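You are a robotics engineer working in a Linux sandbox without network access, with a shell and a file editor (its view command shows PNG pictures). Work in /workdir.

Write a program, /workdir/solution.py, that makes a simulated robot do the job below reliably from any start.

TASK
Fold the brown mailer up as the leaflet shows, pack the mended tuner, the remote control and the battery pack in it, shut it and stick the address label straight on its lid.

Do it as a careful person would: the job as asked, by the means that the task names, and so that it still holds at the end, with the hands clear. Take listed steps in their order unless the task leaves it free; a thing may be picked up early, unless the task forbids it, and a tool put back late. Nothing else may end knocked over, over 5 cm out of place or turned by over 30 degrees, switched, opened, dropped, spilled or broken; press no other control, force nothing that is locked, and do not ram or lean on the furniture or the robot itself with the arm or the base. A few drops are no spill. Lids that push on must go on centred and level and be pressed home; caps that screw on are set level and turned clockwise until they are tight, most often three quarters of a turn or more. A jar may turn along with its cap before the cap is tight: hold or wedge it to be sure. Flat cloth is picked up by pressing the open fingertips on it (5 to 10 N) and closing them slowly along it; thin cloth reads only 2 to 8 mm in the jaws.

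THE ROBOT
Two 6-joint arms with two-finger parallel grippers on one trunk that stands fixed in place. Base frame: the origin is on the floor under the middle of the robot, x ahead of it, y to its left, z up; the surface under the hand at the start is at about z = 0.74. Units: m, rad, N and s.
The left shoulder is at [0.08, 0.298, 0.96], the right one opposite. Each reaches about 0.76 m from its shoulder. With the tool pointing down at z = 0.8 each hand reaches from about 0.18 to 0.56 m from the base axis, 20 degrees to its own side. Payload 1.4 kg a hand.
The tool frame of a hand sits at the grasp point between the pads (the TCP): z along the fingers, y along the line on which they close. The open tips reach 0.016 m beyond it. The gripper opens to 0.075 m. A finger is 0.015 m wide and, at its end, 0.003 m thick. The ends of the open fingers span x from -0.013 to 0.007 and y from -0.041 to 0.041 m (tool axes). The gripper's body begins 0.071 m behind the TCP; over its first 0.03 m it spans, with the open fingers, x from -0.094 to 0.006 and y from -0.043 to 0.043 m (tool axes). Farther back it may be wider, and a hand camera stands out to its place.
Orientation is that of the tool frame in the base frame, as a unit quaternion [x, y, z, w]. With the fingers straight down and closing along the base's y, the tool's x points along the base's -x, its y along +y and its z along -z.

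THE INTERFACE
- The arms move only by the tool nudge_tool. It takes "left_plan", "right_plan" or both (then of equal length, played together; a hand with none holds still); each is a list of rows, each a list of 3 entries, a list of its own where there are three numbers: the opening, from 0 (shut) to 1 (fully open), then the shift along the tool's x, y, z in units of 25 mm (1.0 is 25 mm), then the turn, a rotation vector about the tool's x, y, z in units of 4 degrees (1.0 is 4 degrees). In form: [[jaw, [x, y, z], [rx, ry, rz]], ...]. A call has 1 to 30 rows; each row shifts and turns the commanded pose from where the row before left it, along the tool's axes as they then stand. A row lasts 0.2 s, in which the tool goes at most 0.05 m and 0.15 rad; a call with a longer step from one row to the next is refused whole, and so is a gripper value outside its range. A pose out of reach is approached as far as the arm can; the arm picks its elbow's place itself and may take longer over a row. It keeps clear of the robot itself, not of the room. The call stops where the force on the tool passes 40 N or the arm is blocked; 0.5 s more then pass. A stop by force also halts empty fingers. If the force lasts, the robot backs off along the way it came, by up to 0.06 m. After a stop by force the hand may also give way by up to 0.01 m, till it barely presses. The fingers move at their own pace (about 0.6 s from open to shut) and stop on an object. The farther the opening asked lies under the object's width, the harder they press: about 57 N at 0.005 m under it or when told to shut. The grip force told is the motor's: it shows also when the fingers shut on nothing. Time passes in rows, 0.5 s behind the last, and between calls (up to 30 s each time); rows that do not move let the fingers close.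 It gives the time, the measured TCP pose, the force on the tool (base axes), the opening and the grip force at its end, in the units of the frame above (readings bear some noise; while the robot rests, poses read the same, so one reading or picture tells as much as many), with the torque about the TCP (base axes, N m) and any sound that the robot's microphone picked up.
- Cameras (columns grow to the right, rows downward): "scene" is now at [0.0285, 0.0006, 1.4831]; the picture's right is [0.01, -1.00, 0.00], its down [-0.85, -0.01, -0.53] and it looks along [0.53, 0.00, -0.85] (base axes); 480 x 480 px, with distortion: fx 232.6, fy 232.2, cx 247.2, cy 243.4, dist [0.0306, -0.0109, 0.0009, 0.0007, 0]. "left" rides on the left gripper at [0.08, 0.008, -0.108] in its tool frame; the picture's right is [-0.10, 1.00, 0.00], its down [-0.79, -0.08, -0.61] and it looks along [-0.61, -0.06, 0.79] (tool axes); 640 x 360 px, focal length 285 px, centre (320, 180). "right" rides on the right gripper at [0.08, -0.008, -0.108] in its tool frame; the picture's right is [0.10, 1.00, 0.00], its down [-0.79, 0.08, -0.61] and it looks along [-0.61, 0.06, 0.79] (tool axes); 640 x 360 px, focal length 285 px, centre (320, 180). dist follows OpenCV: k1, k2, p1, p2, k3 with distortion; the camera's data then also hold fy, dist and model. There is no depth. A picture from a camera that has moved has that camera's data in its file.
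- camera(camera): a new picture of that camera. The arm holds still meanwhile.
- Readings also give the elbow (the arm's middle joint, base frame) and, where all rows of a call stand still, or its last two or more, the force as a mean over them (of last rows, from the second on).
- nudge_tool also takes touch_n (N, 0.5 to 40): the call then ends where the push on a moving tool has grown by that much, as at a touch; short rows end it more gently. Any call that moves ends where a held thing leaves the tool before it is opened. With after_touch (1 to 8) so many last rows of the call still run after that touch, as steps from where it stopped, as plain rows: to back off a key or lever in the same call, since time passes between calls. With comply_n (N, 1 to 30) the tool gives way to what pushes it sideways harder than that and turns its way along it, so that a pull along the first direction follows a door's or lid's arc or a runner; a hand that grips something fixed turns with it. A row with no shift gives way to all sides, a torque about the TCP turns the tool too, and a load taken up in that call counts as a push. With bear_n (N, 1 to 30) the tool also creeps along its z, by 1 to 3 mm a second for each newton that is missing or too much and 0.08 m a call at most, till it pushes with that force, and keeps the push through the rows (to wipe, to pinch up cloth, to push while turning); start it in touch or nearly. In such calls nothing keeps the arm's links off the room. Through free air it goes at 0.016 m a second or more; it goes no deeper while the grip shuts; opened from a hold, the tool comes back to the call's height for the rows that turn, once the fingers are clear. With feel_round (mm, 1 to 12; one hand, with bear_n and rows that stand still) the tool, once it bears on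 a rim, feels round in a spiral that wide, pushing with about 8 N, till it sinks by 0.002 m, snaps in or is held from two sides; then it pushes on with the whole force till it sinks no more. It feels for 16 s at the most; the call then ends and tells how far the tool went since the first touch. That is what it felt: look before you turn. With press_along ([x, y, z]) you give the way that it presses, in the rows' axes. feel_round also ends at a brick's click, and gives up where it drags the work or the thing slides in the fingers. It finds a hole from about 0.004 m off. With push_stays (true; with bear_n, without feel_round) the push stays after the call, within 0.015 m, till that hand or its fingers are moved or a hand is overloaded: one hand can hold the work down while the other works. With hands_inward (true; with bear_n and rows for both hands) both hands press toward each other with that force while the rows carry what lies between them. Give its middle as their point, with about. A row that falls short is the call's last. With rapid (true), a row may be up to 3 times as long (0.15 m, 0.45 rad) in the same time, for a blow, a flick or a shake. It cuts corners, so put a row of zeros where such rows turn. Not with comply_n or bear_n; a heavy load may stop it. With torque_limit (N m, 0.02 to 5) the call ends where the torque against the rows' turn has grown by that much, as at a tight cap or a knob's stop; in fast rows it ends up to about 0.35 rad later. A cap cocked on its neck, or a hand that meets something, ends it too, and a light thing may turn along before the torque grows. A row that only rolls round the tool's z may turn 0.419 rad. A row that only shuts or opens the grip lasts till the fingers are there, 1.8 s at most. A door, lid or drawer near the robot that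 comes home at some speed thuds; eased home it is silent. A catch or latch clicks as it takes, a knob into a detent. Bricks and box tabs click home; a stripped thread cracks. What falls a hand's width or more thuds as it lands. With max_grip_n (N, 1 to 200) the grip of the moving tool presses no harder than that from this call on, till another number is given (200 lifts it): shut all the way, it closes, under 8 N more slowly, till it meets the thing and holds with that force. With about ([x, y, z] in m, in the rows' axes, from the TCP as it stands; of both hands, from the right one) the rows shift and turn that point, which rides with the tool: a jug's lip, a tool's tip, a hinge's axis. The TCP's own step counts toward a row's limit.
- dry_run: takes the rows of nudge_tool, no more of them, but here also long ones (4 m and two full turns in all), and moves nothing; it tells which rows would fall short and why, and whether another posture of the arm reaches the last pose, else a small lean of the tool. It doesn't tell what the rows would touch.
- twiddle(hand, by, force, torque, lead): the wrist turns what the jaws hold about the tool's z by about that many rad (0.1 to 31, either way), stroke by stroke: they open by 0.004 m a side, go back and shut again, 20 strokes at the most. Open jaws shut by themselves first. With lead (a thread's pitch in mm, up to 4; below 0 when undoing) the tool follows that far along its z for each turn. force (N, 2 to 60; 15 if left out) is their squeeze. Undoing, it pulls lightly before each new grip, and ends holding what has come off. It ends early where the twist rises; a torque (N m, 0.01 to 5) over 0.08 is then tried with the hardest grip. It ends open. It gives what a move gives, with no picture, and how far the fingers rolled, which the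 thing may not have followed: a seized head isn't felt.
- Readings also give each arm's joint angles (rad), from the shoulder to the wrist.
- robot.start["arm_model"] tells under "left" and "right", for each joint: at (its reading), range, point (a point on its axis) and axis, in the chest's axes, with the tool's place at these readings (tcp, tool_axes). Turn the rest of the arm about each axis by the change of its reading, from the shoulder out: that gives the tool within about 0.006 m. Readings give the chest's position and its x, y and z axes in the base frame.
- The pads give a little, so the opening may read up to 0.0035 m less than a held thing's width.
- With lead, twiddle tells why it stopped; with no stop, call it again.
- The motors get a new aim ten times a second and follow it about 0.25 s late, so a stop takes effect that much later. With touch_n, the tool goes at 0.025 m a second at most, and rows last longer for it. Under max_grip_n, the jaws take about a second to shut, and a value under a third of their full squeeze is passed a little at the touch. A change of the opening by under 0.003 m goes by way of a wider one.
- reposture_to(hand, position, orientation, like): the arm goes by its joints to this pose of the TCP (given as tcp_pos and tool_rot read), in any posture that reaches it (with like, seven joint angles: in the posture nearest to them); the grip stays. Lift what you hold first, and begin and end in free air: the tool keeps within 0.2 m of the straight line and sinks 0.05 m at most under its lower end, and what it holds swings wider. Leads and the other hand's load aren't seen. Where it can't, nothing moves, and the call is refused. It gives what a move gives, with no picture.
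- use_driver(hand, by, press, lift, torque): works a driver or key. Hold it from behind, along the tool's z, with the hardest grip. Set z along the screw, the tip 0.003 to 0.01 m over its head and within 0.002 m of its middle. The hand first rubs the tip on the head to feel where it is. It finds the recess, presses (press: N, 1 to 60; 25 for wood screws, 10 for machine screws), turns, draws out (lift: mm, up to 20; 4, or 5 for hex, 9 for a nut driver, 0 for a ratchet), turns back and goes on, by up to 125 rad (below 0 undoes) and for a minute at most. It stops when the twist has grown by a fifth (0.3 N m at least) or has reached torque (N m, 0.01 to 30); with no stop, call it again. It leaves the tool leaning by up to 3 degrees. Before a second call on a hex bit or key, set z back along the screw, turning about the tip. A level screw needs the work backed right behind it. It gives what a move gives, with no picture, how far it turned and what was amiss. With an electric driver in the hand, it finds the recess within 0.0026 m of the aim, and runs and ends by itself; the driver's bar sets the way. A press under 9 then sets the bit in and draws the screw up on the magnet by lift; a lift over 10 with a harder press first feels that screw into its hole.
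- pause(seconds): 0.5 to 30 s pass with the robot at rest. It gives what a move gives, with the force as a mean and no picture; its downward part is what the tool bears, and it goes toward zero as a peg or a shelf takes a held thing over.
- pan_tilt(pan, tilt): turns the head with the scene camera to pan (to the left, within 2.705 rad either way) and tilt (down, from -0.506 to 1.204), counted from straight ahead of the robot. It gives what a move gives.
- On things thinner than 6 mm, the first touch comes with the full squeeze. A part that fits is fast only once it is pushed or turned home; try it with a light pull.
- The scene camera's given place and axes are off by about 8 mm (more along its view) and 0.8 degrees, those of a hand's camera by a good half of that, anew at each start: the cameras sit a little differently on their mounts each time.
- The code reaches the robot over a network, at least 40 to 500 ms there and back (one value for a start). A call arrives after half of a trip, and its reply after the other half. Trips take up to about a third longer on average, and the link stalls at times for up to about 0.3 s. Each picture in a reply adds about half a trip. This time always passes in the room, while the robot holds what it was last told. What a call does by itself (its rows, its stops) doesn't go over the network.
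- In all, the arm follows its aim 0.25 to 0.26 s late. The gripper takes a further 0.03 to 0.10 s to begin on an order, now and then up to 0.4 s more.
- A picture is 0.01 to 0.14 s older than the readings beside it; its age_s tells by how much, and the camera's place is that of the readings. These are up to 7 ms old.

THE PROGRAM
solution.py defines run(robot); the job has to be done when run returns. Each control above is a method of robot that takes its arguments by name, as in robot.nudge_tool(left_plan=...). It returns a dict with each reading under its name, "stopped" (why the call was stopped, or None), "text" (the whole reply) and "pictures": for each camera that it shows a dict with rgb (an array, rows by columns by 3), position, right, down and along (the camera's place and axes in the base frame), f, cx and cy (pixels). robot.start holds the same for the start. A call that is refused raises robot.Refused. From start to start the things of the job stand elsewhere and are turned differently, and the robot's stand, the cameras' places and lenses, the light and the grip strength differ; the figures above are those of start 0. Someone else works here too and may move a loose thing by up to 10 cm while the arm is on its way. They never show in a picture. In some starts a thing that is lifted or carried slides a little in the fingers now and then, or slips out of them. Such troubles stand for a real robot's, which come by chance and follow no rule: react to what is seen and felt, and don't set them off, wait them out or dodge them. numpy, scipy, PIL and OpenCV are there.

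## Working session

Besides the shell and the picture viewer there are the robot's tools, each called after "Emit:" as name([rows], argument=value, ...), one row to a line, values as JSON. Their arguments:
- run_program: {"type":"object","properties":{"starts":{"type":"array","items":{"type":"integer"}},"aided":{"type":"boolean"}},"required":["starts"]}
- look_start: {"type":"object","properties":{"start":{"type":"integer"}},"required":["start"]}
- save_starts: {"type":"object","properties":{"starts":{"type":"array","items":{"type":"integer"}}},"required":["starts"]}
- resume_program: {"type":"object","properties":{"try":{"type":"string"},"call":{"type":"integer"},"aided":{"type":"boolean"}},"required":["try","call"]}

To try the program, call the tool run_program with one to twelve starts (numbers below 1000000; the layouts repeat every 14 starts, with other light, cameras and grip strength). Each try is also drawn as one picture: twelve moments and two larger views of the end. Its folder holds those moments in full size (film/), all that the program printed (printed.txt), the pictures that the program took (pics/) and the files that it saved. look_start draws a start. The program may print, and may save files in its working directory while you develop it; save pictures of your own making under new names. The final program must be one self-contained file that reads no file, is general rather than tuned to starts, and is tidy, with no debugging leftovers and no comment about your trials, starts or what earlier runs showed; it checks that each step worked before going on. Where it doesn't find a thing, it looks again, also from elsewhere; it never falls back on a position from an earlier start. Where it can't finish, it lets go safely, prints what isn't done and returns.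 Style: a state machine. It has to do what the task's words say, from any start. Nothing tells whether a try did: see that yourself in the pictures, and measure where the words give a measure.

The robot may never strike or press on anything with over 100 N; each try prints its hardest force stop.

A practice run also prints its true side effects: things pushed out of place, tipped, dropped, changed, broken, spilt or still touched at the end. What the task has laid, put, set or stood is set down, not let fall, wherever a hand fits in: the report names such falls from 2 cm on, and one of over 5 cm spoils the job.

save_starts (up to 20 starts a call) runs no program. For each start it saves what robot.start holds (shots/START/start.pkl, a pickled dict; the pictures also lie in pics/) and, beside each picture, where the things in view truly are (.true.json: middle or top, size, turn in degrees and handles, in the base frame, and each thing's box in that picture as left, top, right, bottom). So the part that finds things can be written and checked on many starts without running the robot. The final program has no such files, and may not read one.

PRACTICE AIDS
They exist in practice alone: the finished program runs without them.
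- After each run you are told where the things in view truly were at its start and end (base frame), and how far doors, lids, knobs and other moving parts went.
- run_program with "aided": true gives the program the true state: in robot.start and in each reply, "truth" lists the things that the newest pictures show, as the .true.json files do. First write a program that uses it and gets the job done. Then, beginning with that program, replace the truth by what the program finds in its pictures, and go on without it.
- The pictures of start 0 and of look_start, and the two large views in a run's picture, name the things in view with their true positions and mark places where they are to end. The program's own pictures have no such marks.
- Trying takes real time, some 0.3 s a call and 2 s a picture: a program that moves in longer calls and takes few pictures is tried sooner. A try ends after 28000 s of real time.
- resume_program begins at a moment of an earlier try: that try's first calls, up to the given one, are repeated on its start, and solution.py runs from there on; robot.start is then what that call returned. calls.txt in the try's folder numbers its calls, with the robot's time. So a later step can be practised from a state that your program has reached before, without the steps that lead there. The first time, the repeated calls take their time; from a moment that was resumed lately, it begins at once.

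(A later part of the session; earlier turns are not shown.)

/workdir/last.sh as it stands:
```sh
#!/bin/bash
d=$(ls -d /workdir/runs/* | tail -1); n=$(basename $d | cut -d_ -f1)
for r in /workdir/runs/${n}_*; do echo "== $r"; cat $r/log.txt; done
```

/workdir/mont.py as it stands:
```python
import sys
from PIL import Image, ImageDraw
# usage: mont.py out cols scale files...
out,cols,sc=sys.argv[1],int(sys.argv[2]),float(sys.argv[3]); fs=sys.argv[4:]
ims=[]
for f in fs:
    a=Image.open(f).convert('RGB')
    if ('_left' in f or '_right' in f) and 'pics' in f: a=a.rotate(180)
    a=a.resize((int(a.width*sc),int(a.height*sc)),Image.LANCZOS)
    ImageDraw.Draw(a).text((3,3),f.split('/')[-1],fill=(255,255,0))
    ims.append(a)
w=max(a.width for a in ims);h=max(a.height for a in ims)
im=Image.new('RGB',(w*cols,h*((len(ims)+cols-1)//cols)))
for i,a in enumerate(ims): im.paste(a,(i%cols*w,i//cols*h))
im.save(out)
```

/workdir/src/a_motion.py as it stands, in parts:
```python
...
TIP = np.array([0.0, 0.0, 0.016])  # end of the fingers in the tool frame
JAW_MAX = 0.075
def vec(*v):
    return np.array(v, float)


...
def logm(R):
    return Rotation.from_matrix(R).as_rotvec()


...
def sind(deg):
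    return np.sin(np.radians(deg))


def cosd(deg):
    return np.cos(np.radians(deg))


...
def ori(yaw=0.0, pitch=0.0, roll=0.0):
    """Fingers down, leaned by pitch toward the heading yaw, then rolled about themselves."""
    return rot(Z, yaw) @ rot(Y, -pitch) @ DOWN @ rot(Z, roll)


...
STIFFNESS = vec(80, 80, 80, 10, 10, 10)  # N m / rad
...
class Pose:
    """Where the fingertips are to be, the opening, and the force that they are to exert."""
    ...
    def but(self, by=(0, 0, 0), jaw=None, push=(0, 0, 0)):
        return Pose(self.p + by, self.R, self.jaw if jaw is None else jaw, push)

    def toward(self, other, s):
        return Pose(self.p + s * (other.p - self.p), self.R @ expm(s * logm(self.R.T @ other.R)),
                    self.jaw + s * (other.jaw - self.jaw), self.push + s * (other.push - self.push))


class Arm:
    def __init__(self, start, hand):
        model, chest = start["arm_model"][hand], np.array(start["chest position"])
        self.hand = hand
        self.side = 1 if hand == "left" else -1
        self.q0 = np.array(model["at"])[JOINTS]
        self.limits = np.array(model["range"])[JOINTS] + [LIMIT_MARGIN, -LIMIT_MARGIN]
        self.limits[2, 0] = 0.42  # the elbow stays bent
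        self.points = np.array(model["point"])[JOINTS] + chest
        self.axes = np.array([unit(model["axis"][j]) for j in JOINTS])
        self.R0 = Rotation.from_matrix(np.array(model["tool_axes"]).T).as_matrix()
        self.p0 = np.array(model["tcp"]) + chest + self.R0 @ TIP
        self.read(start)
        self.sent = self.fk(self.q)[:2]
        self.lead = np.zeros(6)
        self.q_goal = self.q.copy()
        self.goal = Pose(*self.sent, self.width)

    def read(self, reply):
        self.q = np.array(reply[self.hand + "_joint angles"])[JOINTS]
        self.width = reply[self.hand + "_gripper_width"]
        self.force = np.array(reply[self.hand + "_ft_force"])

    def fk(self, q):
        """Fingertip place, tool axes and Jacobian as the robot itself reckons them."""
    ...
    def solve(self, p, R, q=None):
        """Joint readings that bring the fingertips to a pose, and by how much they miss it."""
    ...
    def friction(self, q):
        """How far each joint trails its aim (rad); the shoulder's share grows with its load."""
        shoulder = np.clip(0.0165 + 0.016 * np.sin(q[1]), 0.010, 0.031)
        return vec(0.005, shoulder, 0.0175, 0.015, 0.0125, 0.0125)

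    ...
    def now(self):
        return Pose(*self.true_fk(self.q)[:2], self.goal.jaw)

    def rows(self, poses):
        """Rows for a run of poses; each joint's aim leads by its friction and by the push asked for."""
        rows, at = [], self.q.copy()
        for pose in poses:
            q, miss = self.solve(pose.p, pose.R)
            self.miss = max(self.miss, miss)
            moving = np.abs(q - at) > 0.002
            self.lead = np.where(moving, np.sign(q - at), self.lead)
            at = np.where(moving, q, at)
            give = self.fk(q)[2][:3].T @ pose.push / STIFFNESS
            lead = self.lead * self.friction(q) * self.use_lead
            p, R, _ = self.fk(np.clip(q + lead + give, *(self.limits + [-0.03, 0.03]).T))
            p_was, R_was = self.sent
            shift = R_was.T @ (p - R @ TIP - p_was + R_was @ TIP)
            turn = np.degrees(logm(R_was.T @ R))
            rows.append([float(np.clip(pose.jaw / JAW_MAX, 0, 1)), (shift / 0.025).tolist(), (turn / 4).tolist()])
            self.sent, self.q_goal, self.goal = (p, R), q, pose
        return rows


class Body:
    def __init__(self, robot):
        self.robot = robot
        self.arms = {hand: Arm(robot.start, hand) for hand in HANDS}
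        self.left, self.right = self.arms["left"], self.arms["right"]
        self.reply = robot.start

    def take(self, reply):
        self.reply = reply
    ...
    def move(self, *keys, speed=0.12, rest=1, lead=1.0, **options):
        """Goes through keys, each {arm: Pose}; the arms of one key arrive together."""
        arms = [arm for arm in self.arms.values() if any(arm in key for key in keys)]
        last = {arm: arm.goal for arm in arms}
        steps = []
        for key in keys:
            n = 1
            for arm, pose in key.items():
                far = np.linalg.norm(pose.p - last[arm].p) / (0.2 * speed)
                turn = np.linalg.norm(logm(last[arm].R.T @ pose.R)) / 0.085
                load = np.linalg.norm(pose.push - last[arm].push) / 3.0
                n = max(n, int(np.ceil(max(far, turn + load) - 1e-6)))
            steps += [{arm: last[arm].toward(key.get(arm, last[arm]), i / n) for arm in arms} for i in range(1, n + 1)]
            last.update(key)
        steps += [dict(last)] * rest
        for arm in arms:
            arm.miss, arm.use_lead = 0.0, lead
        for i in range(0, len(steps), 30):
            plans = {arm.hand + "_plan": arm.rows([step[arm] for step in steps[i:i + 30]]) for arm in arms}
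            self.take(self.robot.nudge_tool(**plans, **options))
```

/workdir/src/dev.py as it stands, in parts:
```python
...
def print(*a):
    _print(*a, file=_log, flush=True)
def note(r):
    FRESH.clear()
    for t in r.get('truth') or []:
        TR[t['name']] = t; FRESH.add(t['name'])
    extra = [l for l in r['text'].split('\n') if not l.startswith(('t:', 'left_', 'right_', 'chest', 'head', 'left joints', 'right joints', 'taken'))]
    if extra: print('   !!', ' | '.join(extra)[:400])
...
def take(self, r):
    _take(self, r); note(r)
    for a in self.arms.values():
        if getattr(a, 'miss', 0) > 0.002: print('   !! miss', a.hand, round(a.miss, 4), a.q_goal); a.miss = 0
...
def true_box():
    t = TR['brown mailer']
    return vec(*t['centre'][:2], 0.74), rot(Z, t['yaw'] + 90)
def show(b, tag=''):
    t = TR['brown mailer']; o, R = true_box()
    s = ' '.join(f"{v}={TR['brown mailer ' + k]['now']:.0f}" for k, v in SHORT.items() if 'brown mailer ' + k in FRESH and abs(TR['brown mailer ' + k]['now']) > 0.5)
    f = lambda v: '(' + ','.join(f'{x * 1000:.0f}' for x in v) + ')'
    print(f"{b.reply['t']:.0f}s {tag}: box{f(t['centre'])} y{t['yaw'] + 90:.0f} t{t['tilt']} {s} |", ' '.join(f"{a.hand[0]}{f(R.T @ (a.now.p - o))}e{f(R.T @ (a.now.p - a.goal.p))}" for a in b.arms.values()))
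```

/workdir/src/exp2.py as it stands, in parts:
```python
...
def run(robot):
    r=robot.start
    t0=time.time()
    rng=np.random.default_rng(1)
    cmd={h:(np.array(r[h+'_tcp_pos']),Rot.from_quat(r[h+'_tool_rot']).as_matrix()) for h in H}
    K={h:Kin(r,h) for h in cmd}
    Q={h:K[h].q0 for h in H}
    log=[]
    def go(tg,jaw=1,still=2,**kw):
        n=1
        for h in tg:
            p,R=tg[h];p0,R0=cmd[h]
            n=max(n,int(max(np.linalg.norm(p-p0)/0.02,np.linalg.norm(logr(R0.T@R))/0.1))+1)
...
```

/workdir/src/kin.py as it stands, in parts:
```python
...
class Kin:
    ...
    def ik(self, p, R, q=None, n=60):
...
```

Emit:
run_program(starts=[2], aided=true)

```text
start 2: the program ran to its end; ended at 102 s after 30 calls; force stops 0; side effects: parcel is still touched; picture: runs/006_start2/film.png
truly, at the start (base frame, m): brown mailer middle [0.424, -0.03, 0.741], turned -92.0 degrees; mended tuner middle [0.594, 0.285, 0.749], turned -173.0 degrees; brown mailer inside top [0.428, -0.03, 0.743], turned -92.0 degrees; remote control middle [0.351, 0.251, 0.748], turned -22.0 degrees; battery pack middle [0.74, 0.183, 0.748], turned 116.0 degrees; address label middle [0.368, -0.364, 0.815], turned -98.0 degrees; brown mailer front wall middle [0.324, -0.027, 0.741], turned to 0.0 degrees (shut 90.0, open 0.0); brown mailer right front ear middle [0.321, -0.155, 0.741], turned to -0.0 degrees (shut 90.0, open 0.0); brown mailer left inner wall middle [0.431, 0.189, 0.741], turned to 0.0 degrees (shut 90.0, open 0.0); brown mailer left front ear middle [0.329, 0.102, 0.741], turned to -0.0 degrees (shut 90.0, open 0.0); brown mailer left wall top middle [0.43, 0.15, 0.741], turned to 0.0 degrees (shut 90.0, open 0.0);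 brown mailer left outer wall middle [0.429, 0.11, 0.741], turned to 0.0 degrees (shut 90.0, open 0.0); brown mailer right outer wall middle [0.42, -0.17, 0.741], turned to -0.0 degrees (shut 90.0, open 0.0); brown mailer right wall top middle [0.419, -0.209, 0.741], turned to 0.0 degrees (shut 90.0, open 0.0); brown mailer right inner wall middle [0.418, -0.249, 0.741], turned to 0.0 degrees (shut 90.0, open 0.0); brown mailer back wall middle [0.525, -0.033, 0.741], turned to 0.0 degrees (shut 90.0, open 0.0)
truly, at the end (base frame, m): brown mailer middle [0.383, -0.028, 0.741], turned -93.0 degrees; mended tuner middle [0.594, 0.285, 0.749], turned -173.0 degrees; brown mailer inside top [0.387, -0.028, 0.743], turned -93.0 degrees; remote control middle [0.334, 0.259, 0.748], turned -34.0 degrees; battery pack middle [0.74, 0.183, 0.748], turned 116.0 degrees; address label middle [0.368, -0.364, 0.815], turned -98.0 degrees; brown mailer right outer wall middle [0.376, -0.168, 0.741], turned to 0.0 degrees (shut 90.0, open 0.0); brown mailer right back ear middle [0.476, -0.161, 0.742], turned to 0.0 degrees (shut 90.0, open 0.0); brown mailer right wall top middle [0.374, -0.207, 0.742], turned to 0.3 degrees (shut 90.0, open 0.0); brown mailer left front ear middle [0.29, 0.106, 0.742], turned to 0.0 degrees (shut 90.0, open 0.0); brown mailer front wall middle [0.283, -0.023, 0.742], turned to 0.0 degrees (shut 90.0, open 0.0); brown mailer back wall middle [0.484, -0.033, 0.742], turned to 0.0 degrees (shut 90.0, open 0.0); brown mailer right inner wall middle [0.372, -0.247, 0.742], turned to -0.0 degrees (shut 90.0, open 0.0); brown mailer right front ear middle [0.278, -0.152, 0.742], turned to 0.1 degrees (shut 90.0, open 0.0); brown mailer right lid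 wing middle [0.577, -0.157, 0.742], turned to 0.0 degrees (shut 90.0, open 0.0); brown mailer left outer wall middle [0.39, 0.112, 0.742], turned to 0.1 degrees (shut 90.0, open 0.0)
truly, parts that move: brown mailer front wall turns from 90 (shut) to 0 (open) degrees: 0 at the start, 0 to 0 on the way, 0 at the end; brown mailer right front ear turns from 90 (shut) to 0 (open) degrees: -0 at the start, -0 to 0.1 on the way, 0.1 at the end; brown mailer left inner wall turns from 90 (shut) to 0 (open) degrees: 0 at the start, 0 to 0.1 on the way, 0.1 at the end; brown mailer left front ear turns from 90 (shut) to 0 (open) degrees: -0 at the start, -0 to -0 on the way, 0 at the end; brown mailer left wall top turns from 90 (shut) to 0 (open) degrees: 0 at the start, 0 to 0.2 on the way, 0.2 at the end; brown mailer left outer wall turns from 90 (shut) to 0 (open) degrees: 0 at the start, 0 to 0.1 on the way, 0.1 at the end; brown mailer right outer wall turns from 90 (shut) to 0 (open) degrees: -0 at the start, -0 to -0 on the way, 0 at the end; brown mailer right wall top turns from 90 (shut) to 0 (open) degrees: 0 at the start, 0 to 0.3 on the way, 0.3 at the end
```

```bash
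cd /workdir; bash last.sh | cut -c1-450
```

```text
== /workdir/runs/006_start2
15 {'folded grey t-shirt', 'brown mailer left wall top', 'brown mailer left front ear', 'brown mailer left inner wall', 'brown mailer right front ear', 'mended tuner', 'label feeder', 'brown mailer inside', 'brown mailer right outer wall', 'brown mailer right wall top', 'brown mailer right inner wall', 'brown mailer', 'remote control', 'address label', 'battery pack'}
10s above: box(424,-30,741) y-2 t0  | l(25,140,15)e(-5,0,-5) r(25,-141,14)e(-5,-1,-6)
11s hold: box(424,-30,741) y-2 t0  | l(24,143,1)e(-6,3,-2) r(25,-142,2)e(-5,-2,-1)
13s drag: box(424,-30,741) y-2 t0  | l(24,140,4)e(14,-0,1) r(23,-140,4)e(13,0,1)
[ 5.8 -0.6  3.2] [4.8 0.6 4.6]
14s drag: box(411,-29,741) y-2 t0  | l(19,139,3)e(16,-0,0) r(19,-140,5)e(16,0,2)
[ 4.7 -1.3  3.3] [5.9 1.1 3.8]
16s drag: box(397,-29,741) y-2 t0  | l(13,140,3)e(16,0,0) r(13,-140,4)e(16,0,1)
[ 5.8 -1.4  4. ] [5.4 0.8 3.6]
17s drag: box(383,-28,741) y-3 t0  | l(4,139,3)e(16,-0,0) r(9,-139,5)e(16,1,2)
[ 6.3 -0.7  1.9] [5.5 0.6 4. ]
31s hold: box(383,-28,741) y-3 t0  | l(-159,471,231)e(-1,1,1) r(22,-84,6)e(-8,-4,3)
   !! left hand out of reach, approached as far as the arm can: row 22 (row 22: the arm would meet the robot's body; short by 0.004 m and 0.0 rad)
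36s below: box(383,-28,741) y-3 t0  | l(-156,68,62)e(-31,8,87) r(22,-84,6)e(-8,-4,3)
38s fold10: box(383,-28,741) y-3 t0  | l(-153,75,83)e(-36,15,82) r(21,-84,6)e(-9,-4,3)
[ 0.9  0.7 -2.2]
39s rel: box(383,-28,741) y-3 t0  | l(-142,64,69)e(-29,4,86) r(22,-83,6)e(-8,-3,3)
[-3.3  2.4  1.2]
41s fold30: box(383,-28,741) y-3 t0  | l(-140,61,108)e(-27,1,89) r(22,-83,6)e(-8,-3,3)
[-0.3 -0.7 -2.7]
43s rel: box(383,-28,741) y-3 t0  | l(-141,62,72)e(-27,2,89) r(22,-83,6)e(-8,-3,3)
[-1.1 -0.7  1.1]
46s fold60: box(383,-28,741) y-3 t0  | l(-124,64,129)e(-27,4,88) r(22,-83,6)e(-8,-3,3)
[ 0.2 -1.  -3.3]
48s rel: box(383,-28,741) y-3 t0  | l(-143,64,69)e(-29,4,86) r(22,-83,7)e(-8,-3,4)
[-1.4  2.7  0.8]
51s fold90: box(383,-28,741) y-3 t0  | l(-103,67,137)e(-31,7,85) r(22,-83,6)e(-8,-3,3)
[-2.5  2.6 -0.8]
54s rel: box(383,-28,741) y-3 t0  | l(-141,63,71)e(-27,3,88) r(22,-83,6)e(-8,-3,3)
[-1.2  1.7  0.9]
58s fold120: box(383,-28,741) y-3 t0  | l(-77,69,134)e(-32,9,85) r(22,-83,7)e(-8,-3,4)
[-2.7  2.2  0.1]
62s rel: box(383,-28,741) y-3 t0  | l(-142,63,71)e(-28,3,88) r(22,-83,7)e(-8,-3,4)
[-1.9  0.5  1.7]
66s fold150: box(383,-28,741) y-3 t0  | l(-56,69,117)e(-33,9,84) r(22,-83,7)e(-8,-3,4)
[-3.1  1.  -0.7]
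70s rel: box(383,-28,741) y-3 t0  | l(-142,63,69)e(-29,3,86) r(22,-83,6)e(-8,-3,3)
[-1.   1.   1.6]
81s 10s: box(383,-28,741) y-3 t0  | l(-141,62,69)e(-27,2,86) r(22,-83,6)e(-8,-3,3)
102s 30s: box(383,-28,741) y-3 t0  | l(-141,63,69)e(-27,3,86) r(22,-83,6)e(-8,-3,3)
16 {'brown mailer right back ear', 'brown mailer front wall', 'brown mailer left front ear', 'brown mailer right front ear', 'mended tuner', 'brown mailer right outer wall', 'brown mailer inside', 'brown mailer right lid wing', 'brown mailer back wall', 'brown mailer right wall top', 'brown mailer right inner wall', 'brown mailer', 'brown mailer left outer wall', 'remote control', 'address label', 'battery pack'}
16 {'brown mailer right back ear', 'brown mailer front wall', 'brown mailer left front ear', 'brown mailer right front ear', 'mended tuner', 'brown mailer right outer wall', 'brown mailer inside', 'brown mailer right lid wing', 'brown mailer back wall', 'brown mailer right wall top', 'brown mailer right inner wall', 'brown mailer', 'brown mailer left outer wall', 'remote control', 'address label', 'battery pack'}
```

```bash
cd /workdir; cat > src/exp5.py <<'EOF'
def run(robot):
    b=Body(robot);L,Rt=b.left,b.right
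    home={L:Pose([0.27,0.42,0.97],ori(0)),Rt:Pose([0.27,-0.42,0.97],ori(0))}
    b.move(home)
    note(robot.camera(camera='scene'))
    for s,A,Hd,tests in ((1,L,Rt,[('fe',-0.10,0.1005,0.056,30,0.075,5),('be',0.10,0.1005,0.056,45,0.075,5),('wall',0,0.103,0.148,30,0.075,6)]),
                         (-1,Rt,L,[('fe',-0.10,0.1005,0.056,15,0.075,5),('be',0.10,0.1005,0.056,58,0.075,5)])):
      for name,u,v0,ln,tilt,jaw,F in tests:
        o,B=true_box()
        P=lambda u,v,z,R,jaw=0,push=(0,0,0):Pose(o+B@vec(u,s*v,z),B@R,jaw,B@(vec(*push)*[1,s,1]))
        RH=ori(s*70,15)
        if name=='fe':
            b.move({Hd:P(0,-0.05,0.15,RH)},{Hd:P(0,-0.03,0.02,RH)})
            b.move({Hd:P(0,-0.03,0.003,RH,push=(0,0,-14))},speed=0.04);show(b,'hold')
        RL=ori(-s*90,tilt,-s*90)
        fy=RL[:,1]*np.sign(RL[2,1])   # toward the upper finger
        def FP(v,z,push=(0,0,0)):
            p=P(u,v,z,RL,jaw,push);p.p+=B@fy*(jaw/2+0.002);return p
        def sh(t):
            show(b,t);print('      finger',(B.T@(A.now.p-o-A.now.R[:,1]*np.sign(A.now.R[2,1])*(jaw/2+0.002))*1000).round(1),B.T@A.force)
        b.move({A:FP(v0+ln+0.016,0.08)},{A:FP(v0+ln+0.016,0.015)});sh(f'{s} {name} tilt{tilt}')
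        b.move({A:FP(v0+ln+0.016,0,(0,0,-3))},speed=0.04);sh('down')
        b.move({A:FP(v0+ln,0,(0,-F-2,-3))},speed=0.02);sh('push')
        note(robot.camera(camera=A.hand))
        for z in (0.004,0.008,0.014,0.022,0.032):
            a=np.degrees(np.arcsin(z/ln))
            b.move({A:FP(v0+ln*cosd(a),z,(0,-F*cosd(a),-F*sind(a)+1))},speed=0.02);sh(f'arc{a:.0f}')
        note(robot.camera(camera=A.hand))
        b.move({A:FP(v0+ln+0.02,z)});sh('off')
        b.move({A:FP(v0+ln+0.02,0.09)})
      b.move({Hd:Hd.goal.but(by=(0,0,0.1))})
      b.move(home)
    note(robot.camera(camera='scene'));show(b,'end')
EOF
cat src/a_motion.py src/dev.py src/exp5.py > solution.py
```

```text
(no output)
```

Emit:
run_program(starts=[11], aided=true)

```text
start 11: the program crashed; ended at 10 s after 4 calls; force stops 0; side effects: none; picture: runs/007_start11/film.png
truly, at the start (base frame, m): brown mailer middle [0.386, -0.011, 0.741], turned -87.0 degrees; mended tuner middle [0.547, 0.233, 0.749], turned 5.0 degrees; brown mailer inside top [0.39, -0.011, 0.743], turned -87.0 degrees; remote control middle [0.358, 0.298, 0.748], turned -81.0 degrees; battery pack middle [0.706, 0.187, 0.748], turned -135.0 degrees; address label middle [0.378, -0.364, 0.815], turned -98.0 degrees; brown mailer right front ear middle [0.293, -0.145, 0.741], turned to -0.0 degrees (shut 90.0, open 0.0); brown mailer right outer wall middle [0.393, -0.151, 0.741], turned to -0.0 degrees (shut 90.0, open 0.0); brown mailer front wall middle [0.286, -0.016, 0.741], turned to 0.0 degrees (shut 90.0, open 0.0); brown mailer right wall top middle [0.395, -0.191, 0.741], turned to 0.0 degrees (shut 90.0, open 0.0); brown mailer right inner wall middle [0.397, -0.23, 0.741],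 turned to 0.0 degrees (shut 90.0, open 0.0); folded grey t-shirt middle [0.458, 0.511, 0.769], turned -89.0 degrees; brown mailer right back ear middle [0.491, -0.135, 0.741], turned to 0.0 degrees (shut 90.0, open 0.0); folded grey t-shirt middle [0.475, 0.516, 0.749], turned -91.0 degrees; brown mailer back wall middle [0.487, -0.006, 0.741], turned to 0.0 degrees (shut 90.0, open 0.0); brown mailer left front ear middle [0.281, 0.113, 0.741], turned to -0.0 degrees (shut 90.0, open 0.0)
truly, at the end (base frame, m): brown mailer middle [0.386, -0.011, 0.741], turned -87.0 degrees; mended tuner middle [0.547, 0.233, 0.749], turned 5.0 degrees; brown mailer inside top [0.39, -0.011, 0.743], turned -87.0 degrees; remote control middle [0.358, 0.298, 0.748], turned -81.0 degrees; battery pack middle [0.706, 0.187, 0.748], turned -135.0 degrees; brown mailer front wall middle [0.286, -0.016, 0.741], turned to 0.0 degrees (shut 90.0, open 0.0); brown mailer right outer wall middle [0.393, -0.151, 0.741], turned to -0.0 degrees (shut 90.0, open 0.0); brown mailer back wall middle [0.487, -0.006, 0.741], turned to 0.0 degrees (shut 90.0, open 0.0); brown mailer right front ear middle [0.293, -0.145, 0.741], turned to -0.0 degrees (shut 90.0, open 0.0); brown mailer right back ear middle [0.491, -0.135, 0.741], turned to 0.0 degrees (shut 90.0, open 0.0); brown mailer right wall top middle [0.395, -0.191, 0.741], turned to 0.0 degrees (shut 90.0, open 0.0); brown mailer left outer wall middle [0.379, 0.129, 0.741], turned to 0.0 degrees (shut 90.0, open 0.0); brown mailer left front ear middle [0.281, 0.113, 0.741], turned to -0.0 degrees (shut 90.0, open 0.0); brown mailer right inner wall middle [0.397, -0.23, 0.741], turned to 0.0 degrees (shut 90.0, open 0.0); brown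 mailer left back ear middle [0.479, 0.123, 0.741], turned to 0.0 degrees (shut 90.0, open 0.0); brown mailer lid middle [0.585, -0.001, 0.741], turned to 0.0 degrees (shut 90.0, open 0.0)
truly, parts that move: brown mailer right front ear turns from 90 (shut) to 0 (open) degrees: -0 at the start, -0 to -0 on the way, -0 at the end; brown mailer right outer wall turns from 90 (shut) to 0 (open) degrees: -0 at the start, -0 to -0 on the way, -0 at the end; brown mailer front wall turns from 90 (shut) to 0 (open) degrees: 0 at the start, 0 to 0 on the way, 0 at the end; brown mailer right wall top turns from 90 (shut) to 0 (open) degrees: 0 at the start, 0 to 0 on the way, 0 at the end; brown mailer right inner wall turns from 90 (shut) to 0 (open) degrees: 0 at the start, 0 to 0 on the way, 0 at the end; brown mailer right back ear turns from 90 (shut) to 0 (open) degrees: 0 at the start, 0 to 0 on the way, 0 at the end; brown mailer back wall turns from 90 (shut) to 0 (open) degrees: 0 at the start, 0 to 0 on the way, 0 at the end; brown mailer left front ear turns from 90 (shut) to 0 (open) degrees: -0 at the start, -0 to -0 on the way, -0 at the end
Traceback (most recent call last):
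  File "solution.py", line 239, in run
    b.move({Hd:P(0,-0.03,0.003,RH,push=(0,0,-14))},speed=0.04);show(b,'hold')
    ~~~~~~^^^^^^^^^^^^^^^^^^^^^^^^^^^^^^^^^^^^^^^^^^^^^^^^^^^^
  File "solution.py", line 193, in move
    self.take(self.robot.nudge_tool(**plans, **options))
              ~~~~~~~~~~~~~~~~~~~~~^^^^^^^^^^^^^^^^^^^^
Refused: row 2 steps farther than a row can; nothing moved
```

```bash
cd /workdir; bash last.sh | sed -E 's/\| l\(.*//; s/box\([0-9,-]*\)//' | paste -sd' ' | sed -E 's/ ([0-9]+s )/\n\1/g; s/ +/ /g' | cut -c1-250;  python3 mont.py v/a.png 3 0.9 $(ls $(ls -d runs/* | tail -1)/pics/*.png | grep -v -E "000_|scene" | head -9)
```

```text
== /workdir/runs/007_start11Traceback (most recent call last):
  File "/workdir/mont.py", line 12, in <module>
    w=max(a.width for a in ims);h=max(a.height for a in ims)
ValueError: max() iterable argument is empty
```

View /workdir/v/a.png

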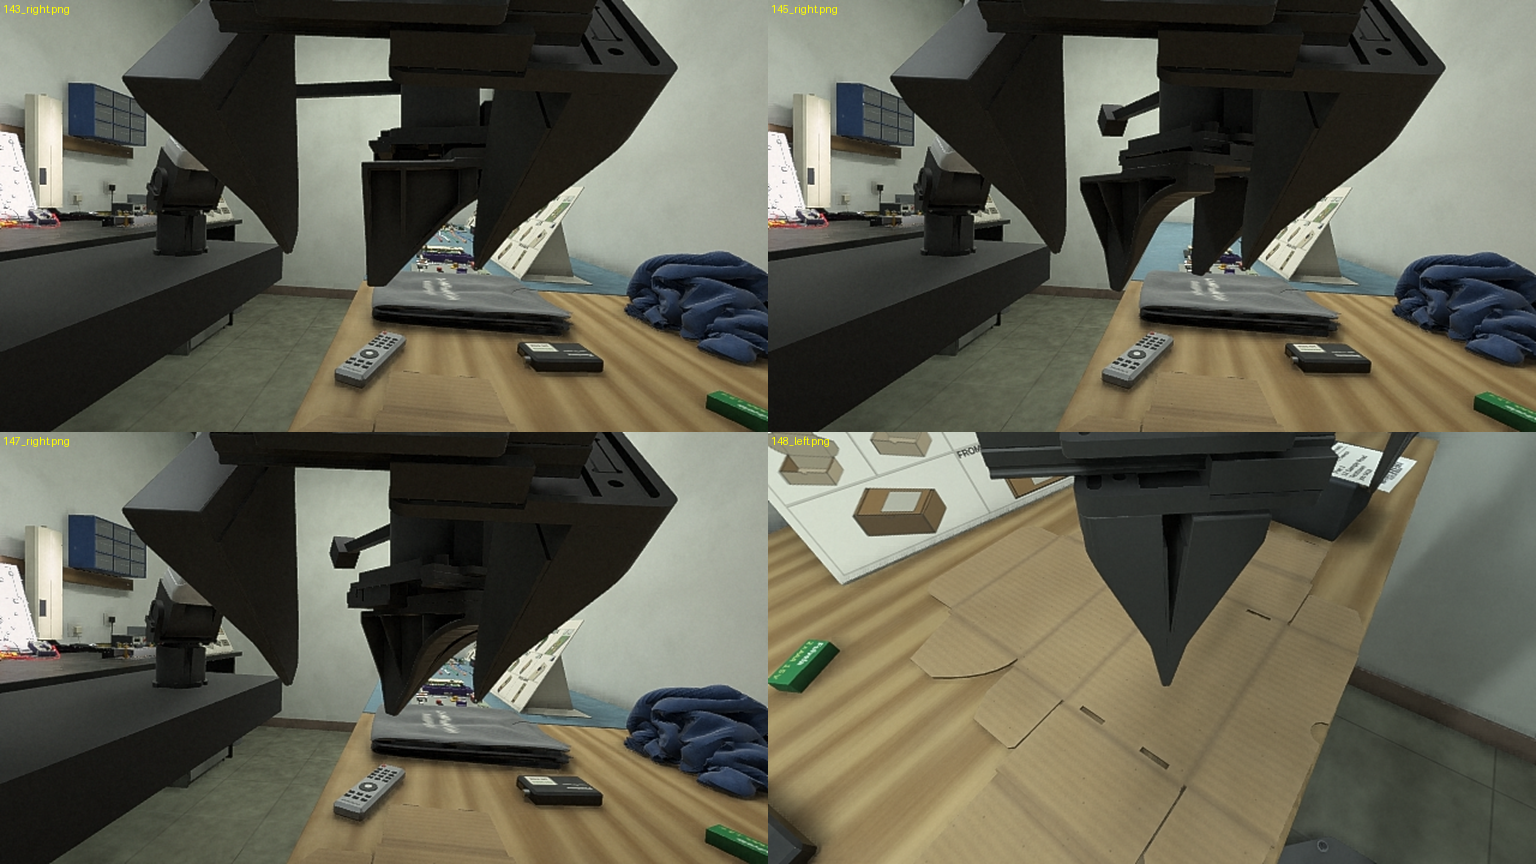

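```bash
cd /workdir; python3 - <<'EOF'
s=open('src/a_motion.py').read()
a=s.index("    def rows(self, poses):"); e=s.index("class Body")
s=s[:a]+'''    def aims(self, poses, lead):
        """Aims for a run of poses; each joint's aim leads by its friction and by the push asked for."""
        aims, at = [], self.q.copy()
        for pose in poses:
            q, miss = self.solve(pose.p, pose.R)
            self.miss = max(self.miss, miss)
            moving = np.abs(q - at) > 0.002
            self.way = np.where(moving, np.sign(q - at), self.way)
            at = np.where(moving, q, at)
            give = self.fk(q)[2][:3].T @ pose.push / STIFFNESS
            aim = np.clip(q + lead * self.way * self.friction(q) + give, *(self.limits + [-0.03, 0.03]).T)
            p, R, _ = self.fk(aim)
            aims.append(Pose(p - R @ TIP, R, pose.jaw))
            self.q_goal, self.goal = q, pose
        return aims

    def row(self, aim):
        shift = self.sent.R.T @ (aim.p - self.sent.p)
        turn = np.degrees(logm(self.sent.R.T @ aim.R))
        self.sent = aim
        return [float(np.clip(aim.jaw / JAW_MAX, 0, 1)), (shift / 0.025).tolist(), (turn / 4).tolist()]


def between(first, keys, shift, turn, load=np.inf):
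    """Fills in steps between keys, each {arm: Pose}, so that none is longer than the bounds."""
    last, steps = dict(first), []
    for key in keys:
        n = 1
        for arm, pose in key.items():
            was = last[arm]
            size = max(np.linalg.norm(pose.p - was.p) / shift, np.linalg.norm(logm(was.R.T @ pose.R)) / turn,
                       np.linalg.norm(pose.push - was.push) / load)
            n = max(n, int(np.ceil(size - 1e-6)))
        steps += [{arm: was.toward(key.get(arm, was), i / n) for arm, was in last.items()} for i in range(1, n + 1)]
        last.update(key)
    return steps


'''+s[e:]
s=s.replace("""        self.sent = self.fk(self.q)[:2]
        self.lead = np.zeros(6)
""","""        self.sent = Pose(self.p0 - self.R0 @ TIP, self.R0, self.width)
        self.way = np.zeros(6)
        self.miss = 0.0
""").replace("self.goal = Pose(*self.sent, self.width)","self.goal = Pose(self.p0, self.R0, self.width)")
a=s.index("        last = {arm: arm.goal for arm in arms}")
s=s[:a]+'''        steps = between({arm: arm.goal for arm in arms}, keys, 0.2 * speed, 0.1, 2.5)
        steps += steps[-1:] * rest
        for i in range(0, len(steps), 26):
            aims = zip(*[arm.aims([step[arm] for step in steps[i:i + 26]], lead) for arm in arms])
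            aims = between({arm: arm.sent for arm in arms}, [dict(zip(arms, aim)) for aim in aims], 0.049, 0.148)
            for j in range(0, len(aims), 30):
                plans = {arm.hand + "_plan": [arm.row(aim[arm]) for aim in aims[j:j + 30]] for arm in arms}
                self.take(self.robot.nudge_tool(**plans, **options))
'''
open('src/a_motion.py','w').write(s)
EOF
cat > mock.py <<'EOF'
"""Kinematic stand-in for the robot: catches crashes and reach problems offline."""
import sys, pickle, json, runpy, os, numpy as np
from scipy.spatial.transform import Rotation as Rot
sys.path.insert(0,'/workdir/src')
import kin
class Mock:
    class Refused(Exception): pass
    def __init__(s,n):
        s.start=pickle.load(open(f'/workdir/shots/{n}/start.pkl','rb'))
        T={}
        for c in ['scene','left','right']:
            for t in json.load(open(f'/workdir/shots/{n}/pics/000_{c}.true.json'))['things']: T[t['name']]=t
        s.truth=list(T.values()); s.start['truth']=s.truth
        s.K={h:kin.Kin(s.start,h) for h in('left','right')}
        s.q={h:k.q0.copy() for h,k in s.K.items()}; s.qc={h:k.q0.copy() for h,k in s.K.items()}
        s.c={h:k.fk(k.q0) for h,k in s.K.items()}; s.w={h:0.075 for h in s.K}; s.t=0; s.calls=0
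    def rep(s):
        r={'stopped':None,'text':'t: 0','t':s.t,'truth':s.truth,'pictures':{}}
        for h in s.K:
            r[h+'_joint angles']=list(np.insert(s.q[h],2,0)); r[h+'_gripper_width']=s.w[h]; r[h+'_ft_force']=[0,0,0]; r[h+'_torque']=[0,0,0]; r[h+'_gripper_force']=0
            p,R=s.K[h].fk(s.q[h]); r[h+'_tcp_pos']=list(p); r[h+'_tool_rot']=list(Rot.from_matrix(R).as_quat())
        return r
    def nudge_tool(s,**kw):
        s.calls+=1
        for h in s.K:
            rows=kw.get(h+'_plan')
            if not rows: continue
            assert len(rows)<=30
            for j,d,w in rows:
                d=np.array(d)*0.025;w=np.radians(np.array(w)*4)
                assert np.linalg.norm(d)<=0.05 and np.linalg.norm(w)<=0.15 and 0<=j<=1
                p,R=s.c[h]; s.c[h]=(p+R@d,R@Rot.from_rotvec(w).as_matrix()); s.w[h]=j*0.075
                s.qc[h],e=s.K[h].ik(*s.c[h],s.qc[h],8)
                f=np.array([0.005,0.0165+0.016*np.sin(s.qc[h][1]),0.0175,0.015,0.0125,0.0125])
                s.q[h]=np.clip(s.q[h],s.qc[h]-f,s.qc[h]+f)
            n=len(rows)
        s.t+=0.2*n+0.9
        return s.rep()
    def pause(s,seconds): s.t+=seconds; return s.rep()
    def pan_tilt(s,**k): return s.rep()
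    def camera(s,camera): return {'stopped':None,'text':'taken','truth':s.truth,'pictures':{camera:s.start['pictures'][camera]}}
if __name__=='__main__':
    os.makedirs('/tmp/mock',exist_ok=True); os.chdir('/tmp/mock')
    m=Mock(int(sys.argv[1])); runpy.run_path('/workdir/solution.py')['run'](m)
    print('time',round(m.t),'calls',m.calls); os.system("grep -A1 '!!' log.txt | cut -c1-150 | head -30")
EOF
cat src/a_motion.py src/dev.py src/exp5.py > solution.py; python3 mock.py 11
```

```text
time 126 calls 59
```

Emit:
run_program(starts=[11], aided=true)

```text
start 11: the program ran to its end; ended at 136 s after 71 calls; force stops 1, the hardest at 40 N; side effects: none; picture: runs/008_start11/film.png
truly, at the start (base frame, m): brown mailer middle [0.386, -0.011, 0.741], turned -87.0 degrees; mended tuner middle [0.547, 0.233, 0.749], turned 5.0 degrees; brown mailer inside top [0.39, -0.011, 0.743], turned -87.0 degrees; remote control middle [0.358, 0.298, 0.748], turned -81.0 degrees; battery pack middle [0.706, 0.187, 0.748], turned -135.0 degrees; address label middle [0.378, -0.364, 0.815], turned -98.0 degrees; brown mailer right front ear middle [0.293, -0.145, 0.741], turned to -0.0 degrees (shut 90.0, open 0.0); brown mailer right outer wall middle [0.393, -0.151, 0.741], turned to -0.0 degrees (shut 90.0, open 0.0); brown mailer front wall middle [0.286, -0.016, 0.741], turned to 0.0 degrees (shut 90.0, open 0.0); brown mailer right wall top middle [0.395, -0.191, 0.741], turned to 0.0 degrees (shut 90.0, open 0.0); brown mailer right inner wall middle [0.397, -0.23, 0.741], turned to 0.0 degrees (shut 90.0, open 0.0); folded grey t-shirt middle [0.458, 0.511, 0.769], turned -89.0 degrees; brown mailer right back ear middle [0.491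, -0.135, 0.741], turned to 0.0 degrees (shut 90.0, open 0.0); folded grey t-shirt middle [0.475, 0.516, 0.749], turned -91.0 degrees; brown mailer back wall middle [0.487, -0.006, 0.741], turned to 0.0 degrees (shut 90.0, open 0.0); brown mailer left front ear middle [0.281, 0.113, 0.741], turned to -0.0 degrees (shut 90.0, open 0.0)
truly, at the end (base frame, m): brown mailer middle [0.386, -0.017, 0.741], turned -90.0 degrees; mended tuner middle [0.547, 0.233, 0.749], turned 5.0 degrees; brown mailer inside top [0.39, -0.017, 0.743], turned -90.0 degrees; remote control middle [0.358, 0.298, 0.748], turned -81.0 degrees; battery pack middle [0.706, 0.187, 0.748], turned -135.0 degrees; address label middle [0.378, -0.364, 0.815], turned -98.0 degrees; label feeder middle [0.411, -0.368, 0.777], turned -98.0 degrees; folded grey t-shirt middle [0.458, 0.511, 0.769], turned -89.0 degrees; folded grey t-shirt middle [0.475, 0.516, 0.749], turned -91.0 degrees; brown mailer right inner wall middle [0.387, -0.236, 0.742], turned to 0.0 degrees (shut 90.0, open 0.0); brown mailer left inner wall middle [0.386, 0.202, 0.742], turned to -0.0 degrees (shut 90.0, open 0.0); brown mailer right wall top middle [0.387, -0.197, 0.742], turned to -0.0 degrees (shut 90.0, open 0.0); brown mailer right front ear middle [0.287, -0.146, 0.742], turned to 0.0 degrees (shut 90.0, open 0.0); brown mailer left wall top middle [0.386, 0.163, 0.742], turned to -0.0 degrees (shut 90.0, open 0.0); brown mailer right outer wall middle [0.387, -0.157, 0.742], turned to 0.0 degrees (shut 90.0, open 0.0); brown mailer left front ear middle [0.287, 0.112, 0.742], turned to 0.0 degrees (shut 90.0, open 0.0)
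truly, parts that move: brown mailer right front ear turns from 90 (shut) to 0 (open) degrees: -0 at the start, -0 to -0 on the way, 0 at the end; brown mailer right outer wall turns from 90 (shut) to 0 (open) degrees: -0 at the start, -0 to -0 on the way, 0 at the end; brown mailer front wall turns from 90 (shut) to 0 (open) degrees: 0 at the start, 0 to 0 on the way, 0 at the end; brown mailer right wall top turns from 90 (shut) to 0 (open) degrees: 0 at the start, 0 to 0 on the way, -0 at the end; brown mailer right inner wall turns from 90 (shut) to 0 (open) degrees: 0 at the start, 0 to 0 on the way, 0 at the end; brown mailer right back ear turns from 90 (shut) to 0 (open) degrees: 0 at the start, 0 to 0 on the way, 0 at the end; brown mailer back wall turns from 90 (shut) to 0 (open) degrees: 0 at the start, 0 to 0 on the way, 0 at the end; brown mailer left front ear turns from 90 (shut) to 0 (open) degrees: -0 at the start, -0 to -0 on the way, 0 at the end
```

```bash
cd /workdir; bash last.sh | sed -E 's/\| l\(.*//; s/box\([0-9,-]*\)//' | paste -sd' ' | sed -E 's/ ([0-9]+s )/\n\1/g; s/ +/ /g' | cut -c1-250;  rm v/a.png; python3 mont.py v/a.png 3 0.8 $(ls $(ls -d runs/* | tail -1)/pics/*.png | grep -v -E "000_|scene" | head -9)
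```

```text
== /workdir/runs/008_start11
12s hold: y3 t0 
17s 1 fe tilt30: y3 t0 finger [-106.8 177.1 11.6] [-0.4574 0.8251 1.5 ] !! stops so far: 1, the hardest at 40 N | stopped in row 3 (left hand): the force on the tool passed its limit at 40 N (the readings are from after the stop); the commanded pose 
18s down: y3 t0 finger [-106.1 177.4 0.6] [0.0048 2.0025 4.4 ] !! stops so far: 1, the hardest at 40 N
20s push: y3 t0 finger [-85.8 139.6 11.2] [-2.1132 1.7129 0.9 ] !! stops so far: 1, the hardest at 40 N
22s arc4: y3 t0 finger [-84.7 139.2 23.2] [ 2.1603 -0.8142 -2.3 ] !! stops so far: 1, the hardest at 40 N
24s arc8: y3 t0 finger [-89.1 140. 23.2] [ 2.2602 -0.8194 -2.9 ] !! stops so far: 1, the hardest at 40 N
25s arc14: y3 t0 finger [-81. 136.5 32.8] [ 0.4888 -0.2259 -2.8 ] !! stops so far: 1, the hardest at 40 N
27s arc23: y3 t0 finger [-84.1 134.6 38.6] [ 0.6777 1.4665 -2.5 ] !! stops so far: 1, the hardest at 40 N
29s arc35: y3 t0 finger [-87.8 132.2 46.7] [-0.3523 0.9197 -2.6 ] !! stops so far: 1, the hardest at 40 N
31s off: y3 t0 finger [-98.1 173.2 42. ] [ 2.3496 -1.0244 -2.1 ] !! stops so far: 1, the hardest at 40 N !! stops so far: 1, the hardest at 40 N
36s 1 be tilt45: y3 t0 finger [102.3 172.2 22.5] [-0.5307 -0.573 1.5 ] !! stops so far: 1, the hardest at 40 N
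38s down: y3 t0 finger [ 99.3 175.4 -0.6] [-0.8146 -0.2577 3.3 ] !! stops so far: 1, the hardest at 40 N
40s push: y1 t0 finger [104.7 148.3 2.7] [ 5.5125 3.9169 -1.7 ] !! stops so far: 1, the hardest at 40 N
42s arc4: y0 t0 finger [101.9 141.5 19.3] [ 2.7748 1.3566 -2.5 ] !! stops so far: 1, the hardest at 40 N
44s arc8: y0 t0 finger [101.9 140.9 23.6] [ 4.8776 -0.556 -1.9 ] !! stops so far: 1, the hardest at 40 N
45s arc14: y0 t0 finger [101.1 141.1 28.7] [ 4.2784 -0.5246 -1.3 ] !! stops so far: 1, the hardest at 40 N
47s arc23: y0 t0 finger [100.9 135.5 38.8] [ 0.1313 0.5939 -3.1 ] !! stops so far: 1, the hardest at 40 N
49s arc35: y0 t0 finger [101.9 131.8 43.3] [ 1.7552 1.0095 -1.9 ] !! stops so far: 1, the hardest at 40 N
51s off: y0 t0 finger [104.8 174. 44.8] [ 0.573 -0.5307 -1.9 ] !! stops so far: 1, the hardest at 40 N !! stops so far: 1, the hardest at 40 N
55s 1 wall tilt30: y0 t0 finger [ -1. 262.9 22.6] [ 0. -1. 1.4] !! stops so far: 1, the hardest at 40 N
57s down: y0 t0 finger [ 0.2 268. 3.7] [ 0.3 -1.3 1. ] !! stops so far: 1, the hardest at 40 N
59s push: y0 t0 finger [ -0.2 222.3 12. ] [ 4.3 -0.3 -1.3] !! stops so far: 1, the hardest at 40 N
61s arc2: y0 t0 finger [ -0.1 223.9 22.7] [ 2.6 -0.6 -2. ] !! stops so far: 1, the hardest at 40 N
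62s arc3: y0 t0 finger [ -4.4 224.9 23.4] [ 2.1 -0.5 -2.1] !! stops so far: 1, the hardest at 40 N
64s arc5: y0 t0 finger [ -2.7 225.5 32.2] [ 1.8 0.6 -2.2] !! stops so far: 1, the hardest at 40 N
66s arc9: y0 t0 finger [ 6.1 225. 40. ] [ 0.6 0.3 -2.2] !! stops so far: 1, the hardest at 40 N
68s arc12: y0 t0 finger [ 5.1 223.3 48.9] [-0.5 0.2 -2. ] !! stops so far: 1, the hardest at 40 N
70s off: y0 t0 finger [ 5.9 268. 41.9] [-4.3 -1.5 1.5] !! stops so far: 1, the hardest at 40 N !! stops so far: 1, the hardest at 40 N !! stops so far: 1, the hardest at 40 N !! stops so far: 1, the hardest at 40 N !! stops so far: 1, the hardest at 
88s hold: y0 t0 !! stops so far: 1, the hardest at 40 N
92s -1 fe tilt15: y0 t0 finger [ -79.3 -155.1 42.6] [ 0.3 -1. 1.5] !! stops so far: 1, the hardest at 40 N
93s down: y0 t0 finger [ -78.7 -156.4 24.5] [ 0.3 -0.4 1.8] !! stops so far: 1, the hardest at 40 N
95s push: y0 t0 finger [ -63.2 -111.8 33.7] [-3.3 -2. 1.6] !! stops so far: 1, the hardest at 40 N
98s arc4: y0 t0 finger [ -67.4 -115.6 39.4] [ 2. 1. -1.3] !! stops so far: 1, the hardest at 40 N
99s arc8: y0 t0 finger [ -70. -116.8 43.2] [ 1.3 1.8 -1. ] !! stops so far: 1, the hardest at 40 N
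101s arc14: y0 t0 finger [ -65.4 -114.4 51.9] [ 0.3 0.1 -3.1] !! stops so far: 1, the hardest at 40 N
102s arc23: y0 t0 finger [ -67. -112.7 59.3] [-0.6 -1.1 -2.5] !! stops so far: 1, the hardest at 40 N
104s arc35: y0 t0 finger [ -69. -110.1 67.9] [-0.2 -1.2 -3.2] !! stops so far: 1, the hardest at 40 N
106s off: y0 t0 finger [ -80.8 -150.4 62.9] [ 3.1 2.1 -1.1] !! stops so far: 1, the hardest at 40 N !! stops so far: 1, the hardest at 40 N
112s -1 be tilt58: y0 t0 finger [ 123.4 -156.4 55.4] [0.4 0.2 2.1] !! stops so far: 1, the hardest at 40 N
113s down: y0 t0 finger [ 119.8 -158.3 27.3] [-1.5 0.3 1. ] !! stops so far: 1, the hardest at 40 N
115s push: y0 t0 finger [ 117.5 -124.4 37.4] [ 6.6 -2.3 -2.3] !! stops so far: 1, the hardest at 40 N
117s arc4: y0 t0 finger [ 120.7 -121.9 57.3] [-0.2 1.6 -2. ] !! stops so far: 1, the hardest at 40 N
119s arc8: y0 t0 finger [ 112.2 -123.1 55.7] [ 3.5 -0.2 -2.1] !! stops so far: 1, the hardest at 40 N
120s arc14: y0 t0 finger [ 115.9 -122.8 67.3] [ 0.6 1. -2.1] !! stops so far: 1, the hardest at 40 N
122s arc23: y0 t0 finger [ 114.5 -121.5 68. ] [ 4.3 -0.9 -2.6] !! stops so far: 1, the hardest at 40 N
124s arc35: y0 t0 finger [ 112.5 -120.9 75.1] [ 3.8 -1.6 -1.5] !! stops so far: 1, the hardest at 40 N
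126s off: y0 t0 finger [ 121. -160.7 79.2] [-4.4 2.4 1.5] !! stops so far: 1, the hardest at 40 N !! stops so far: 1, the hardest at 40 N !! stops so far: 1, the hardest at 40 N
136s end: y0 t0 
```

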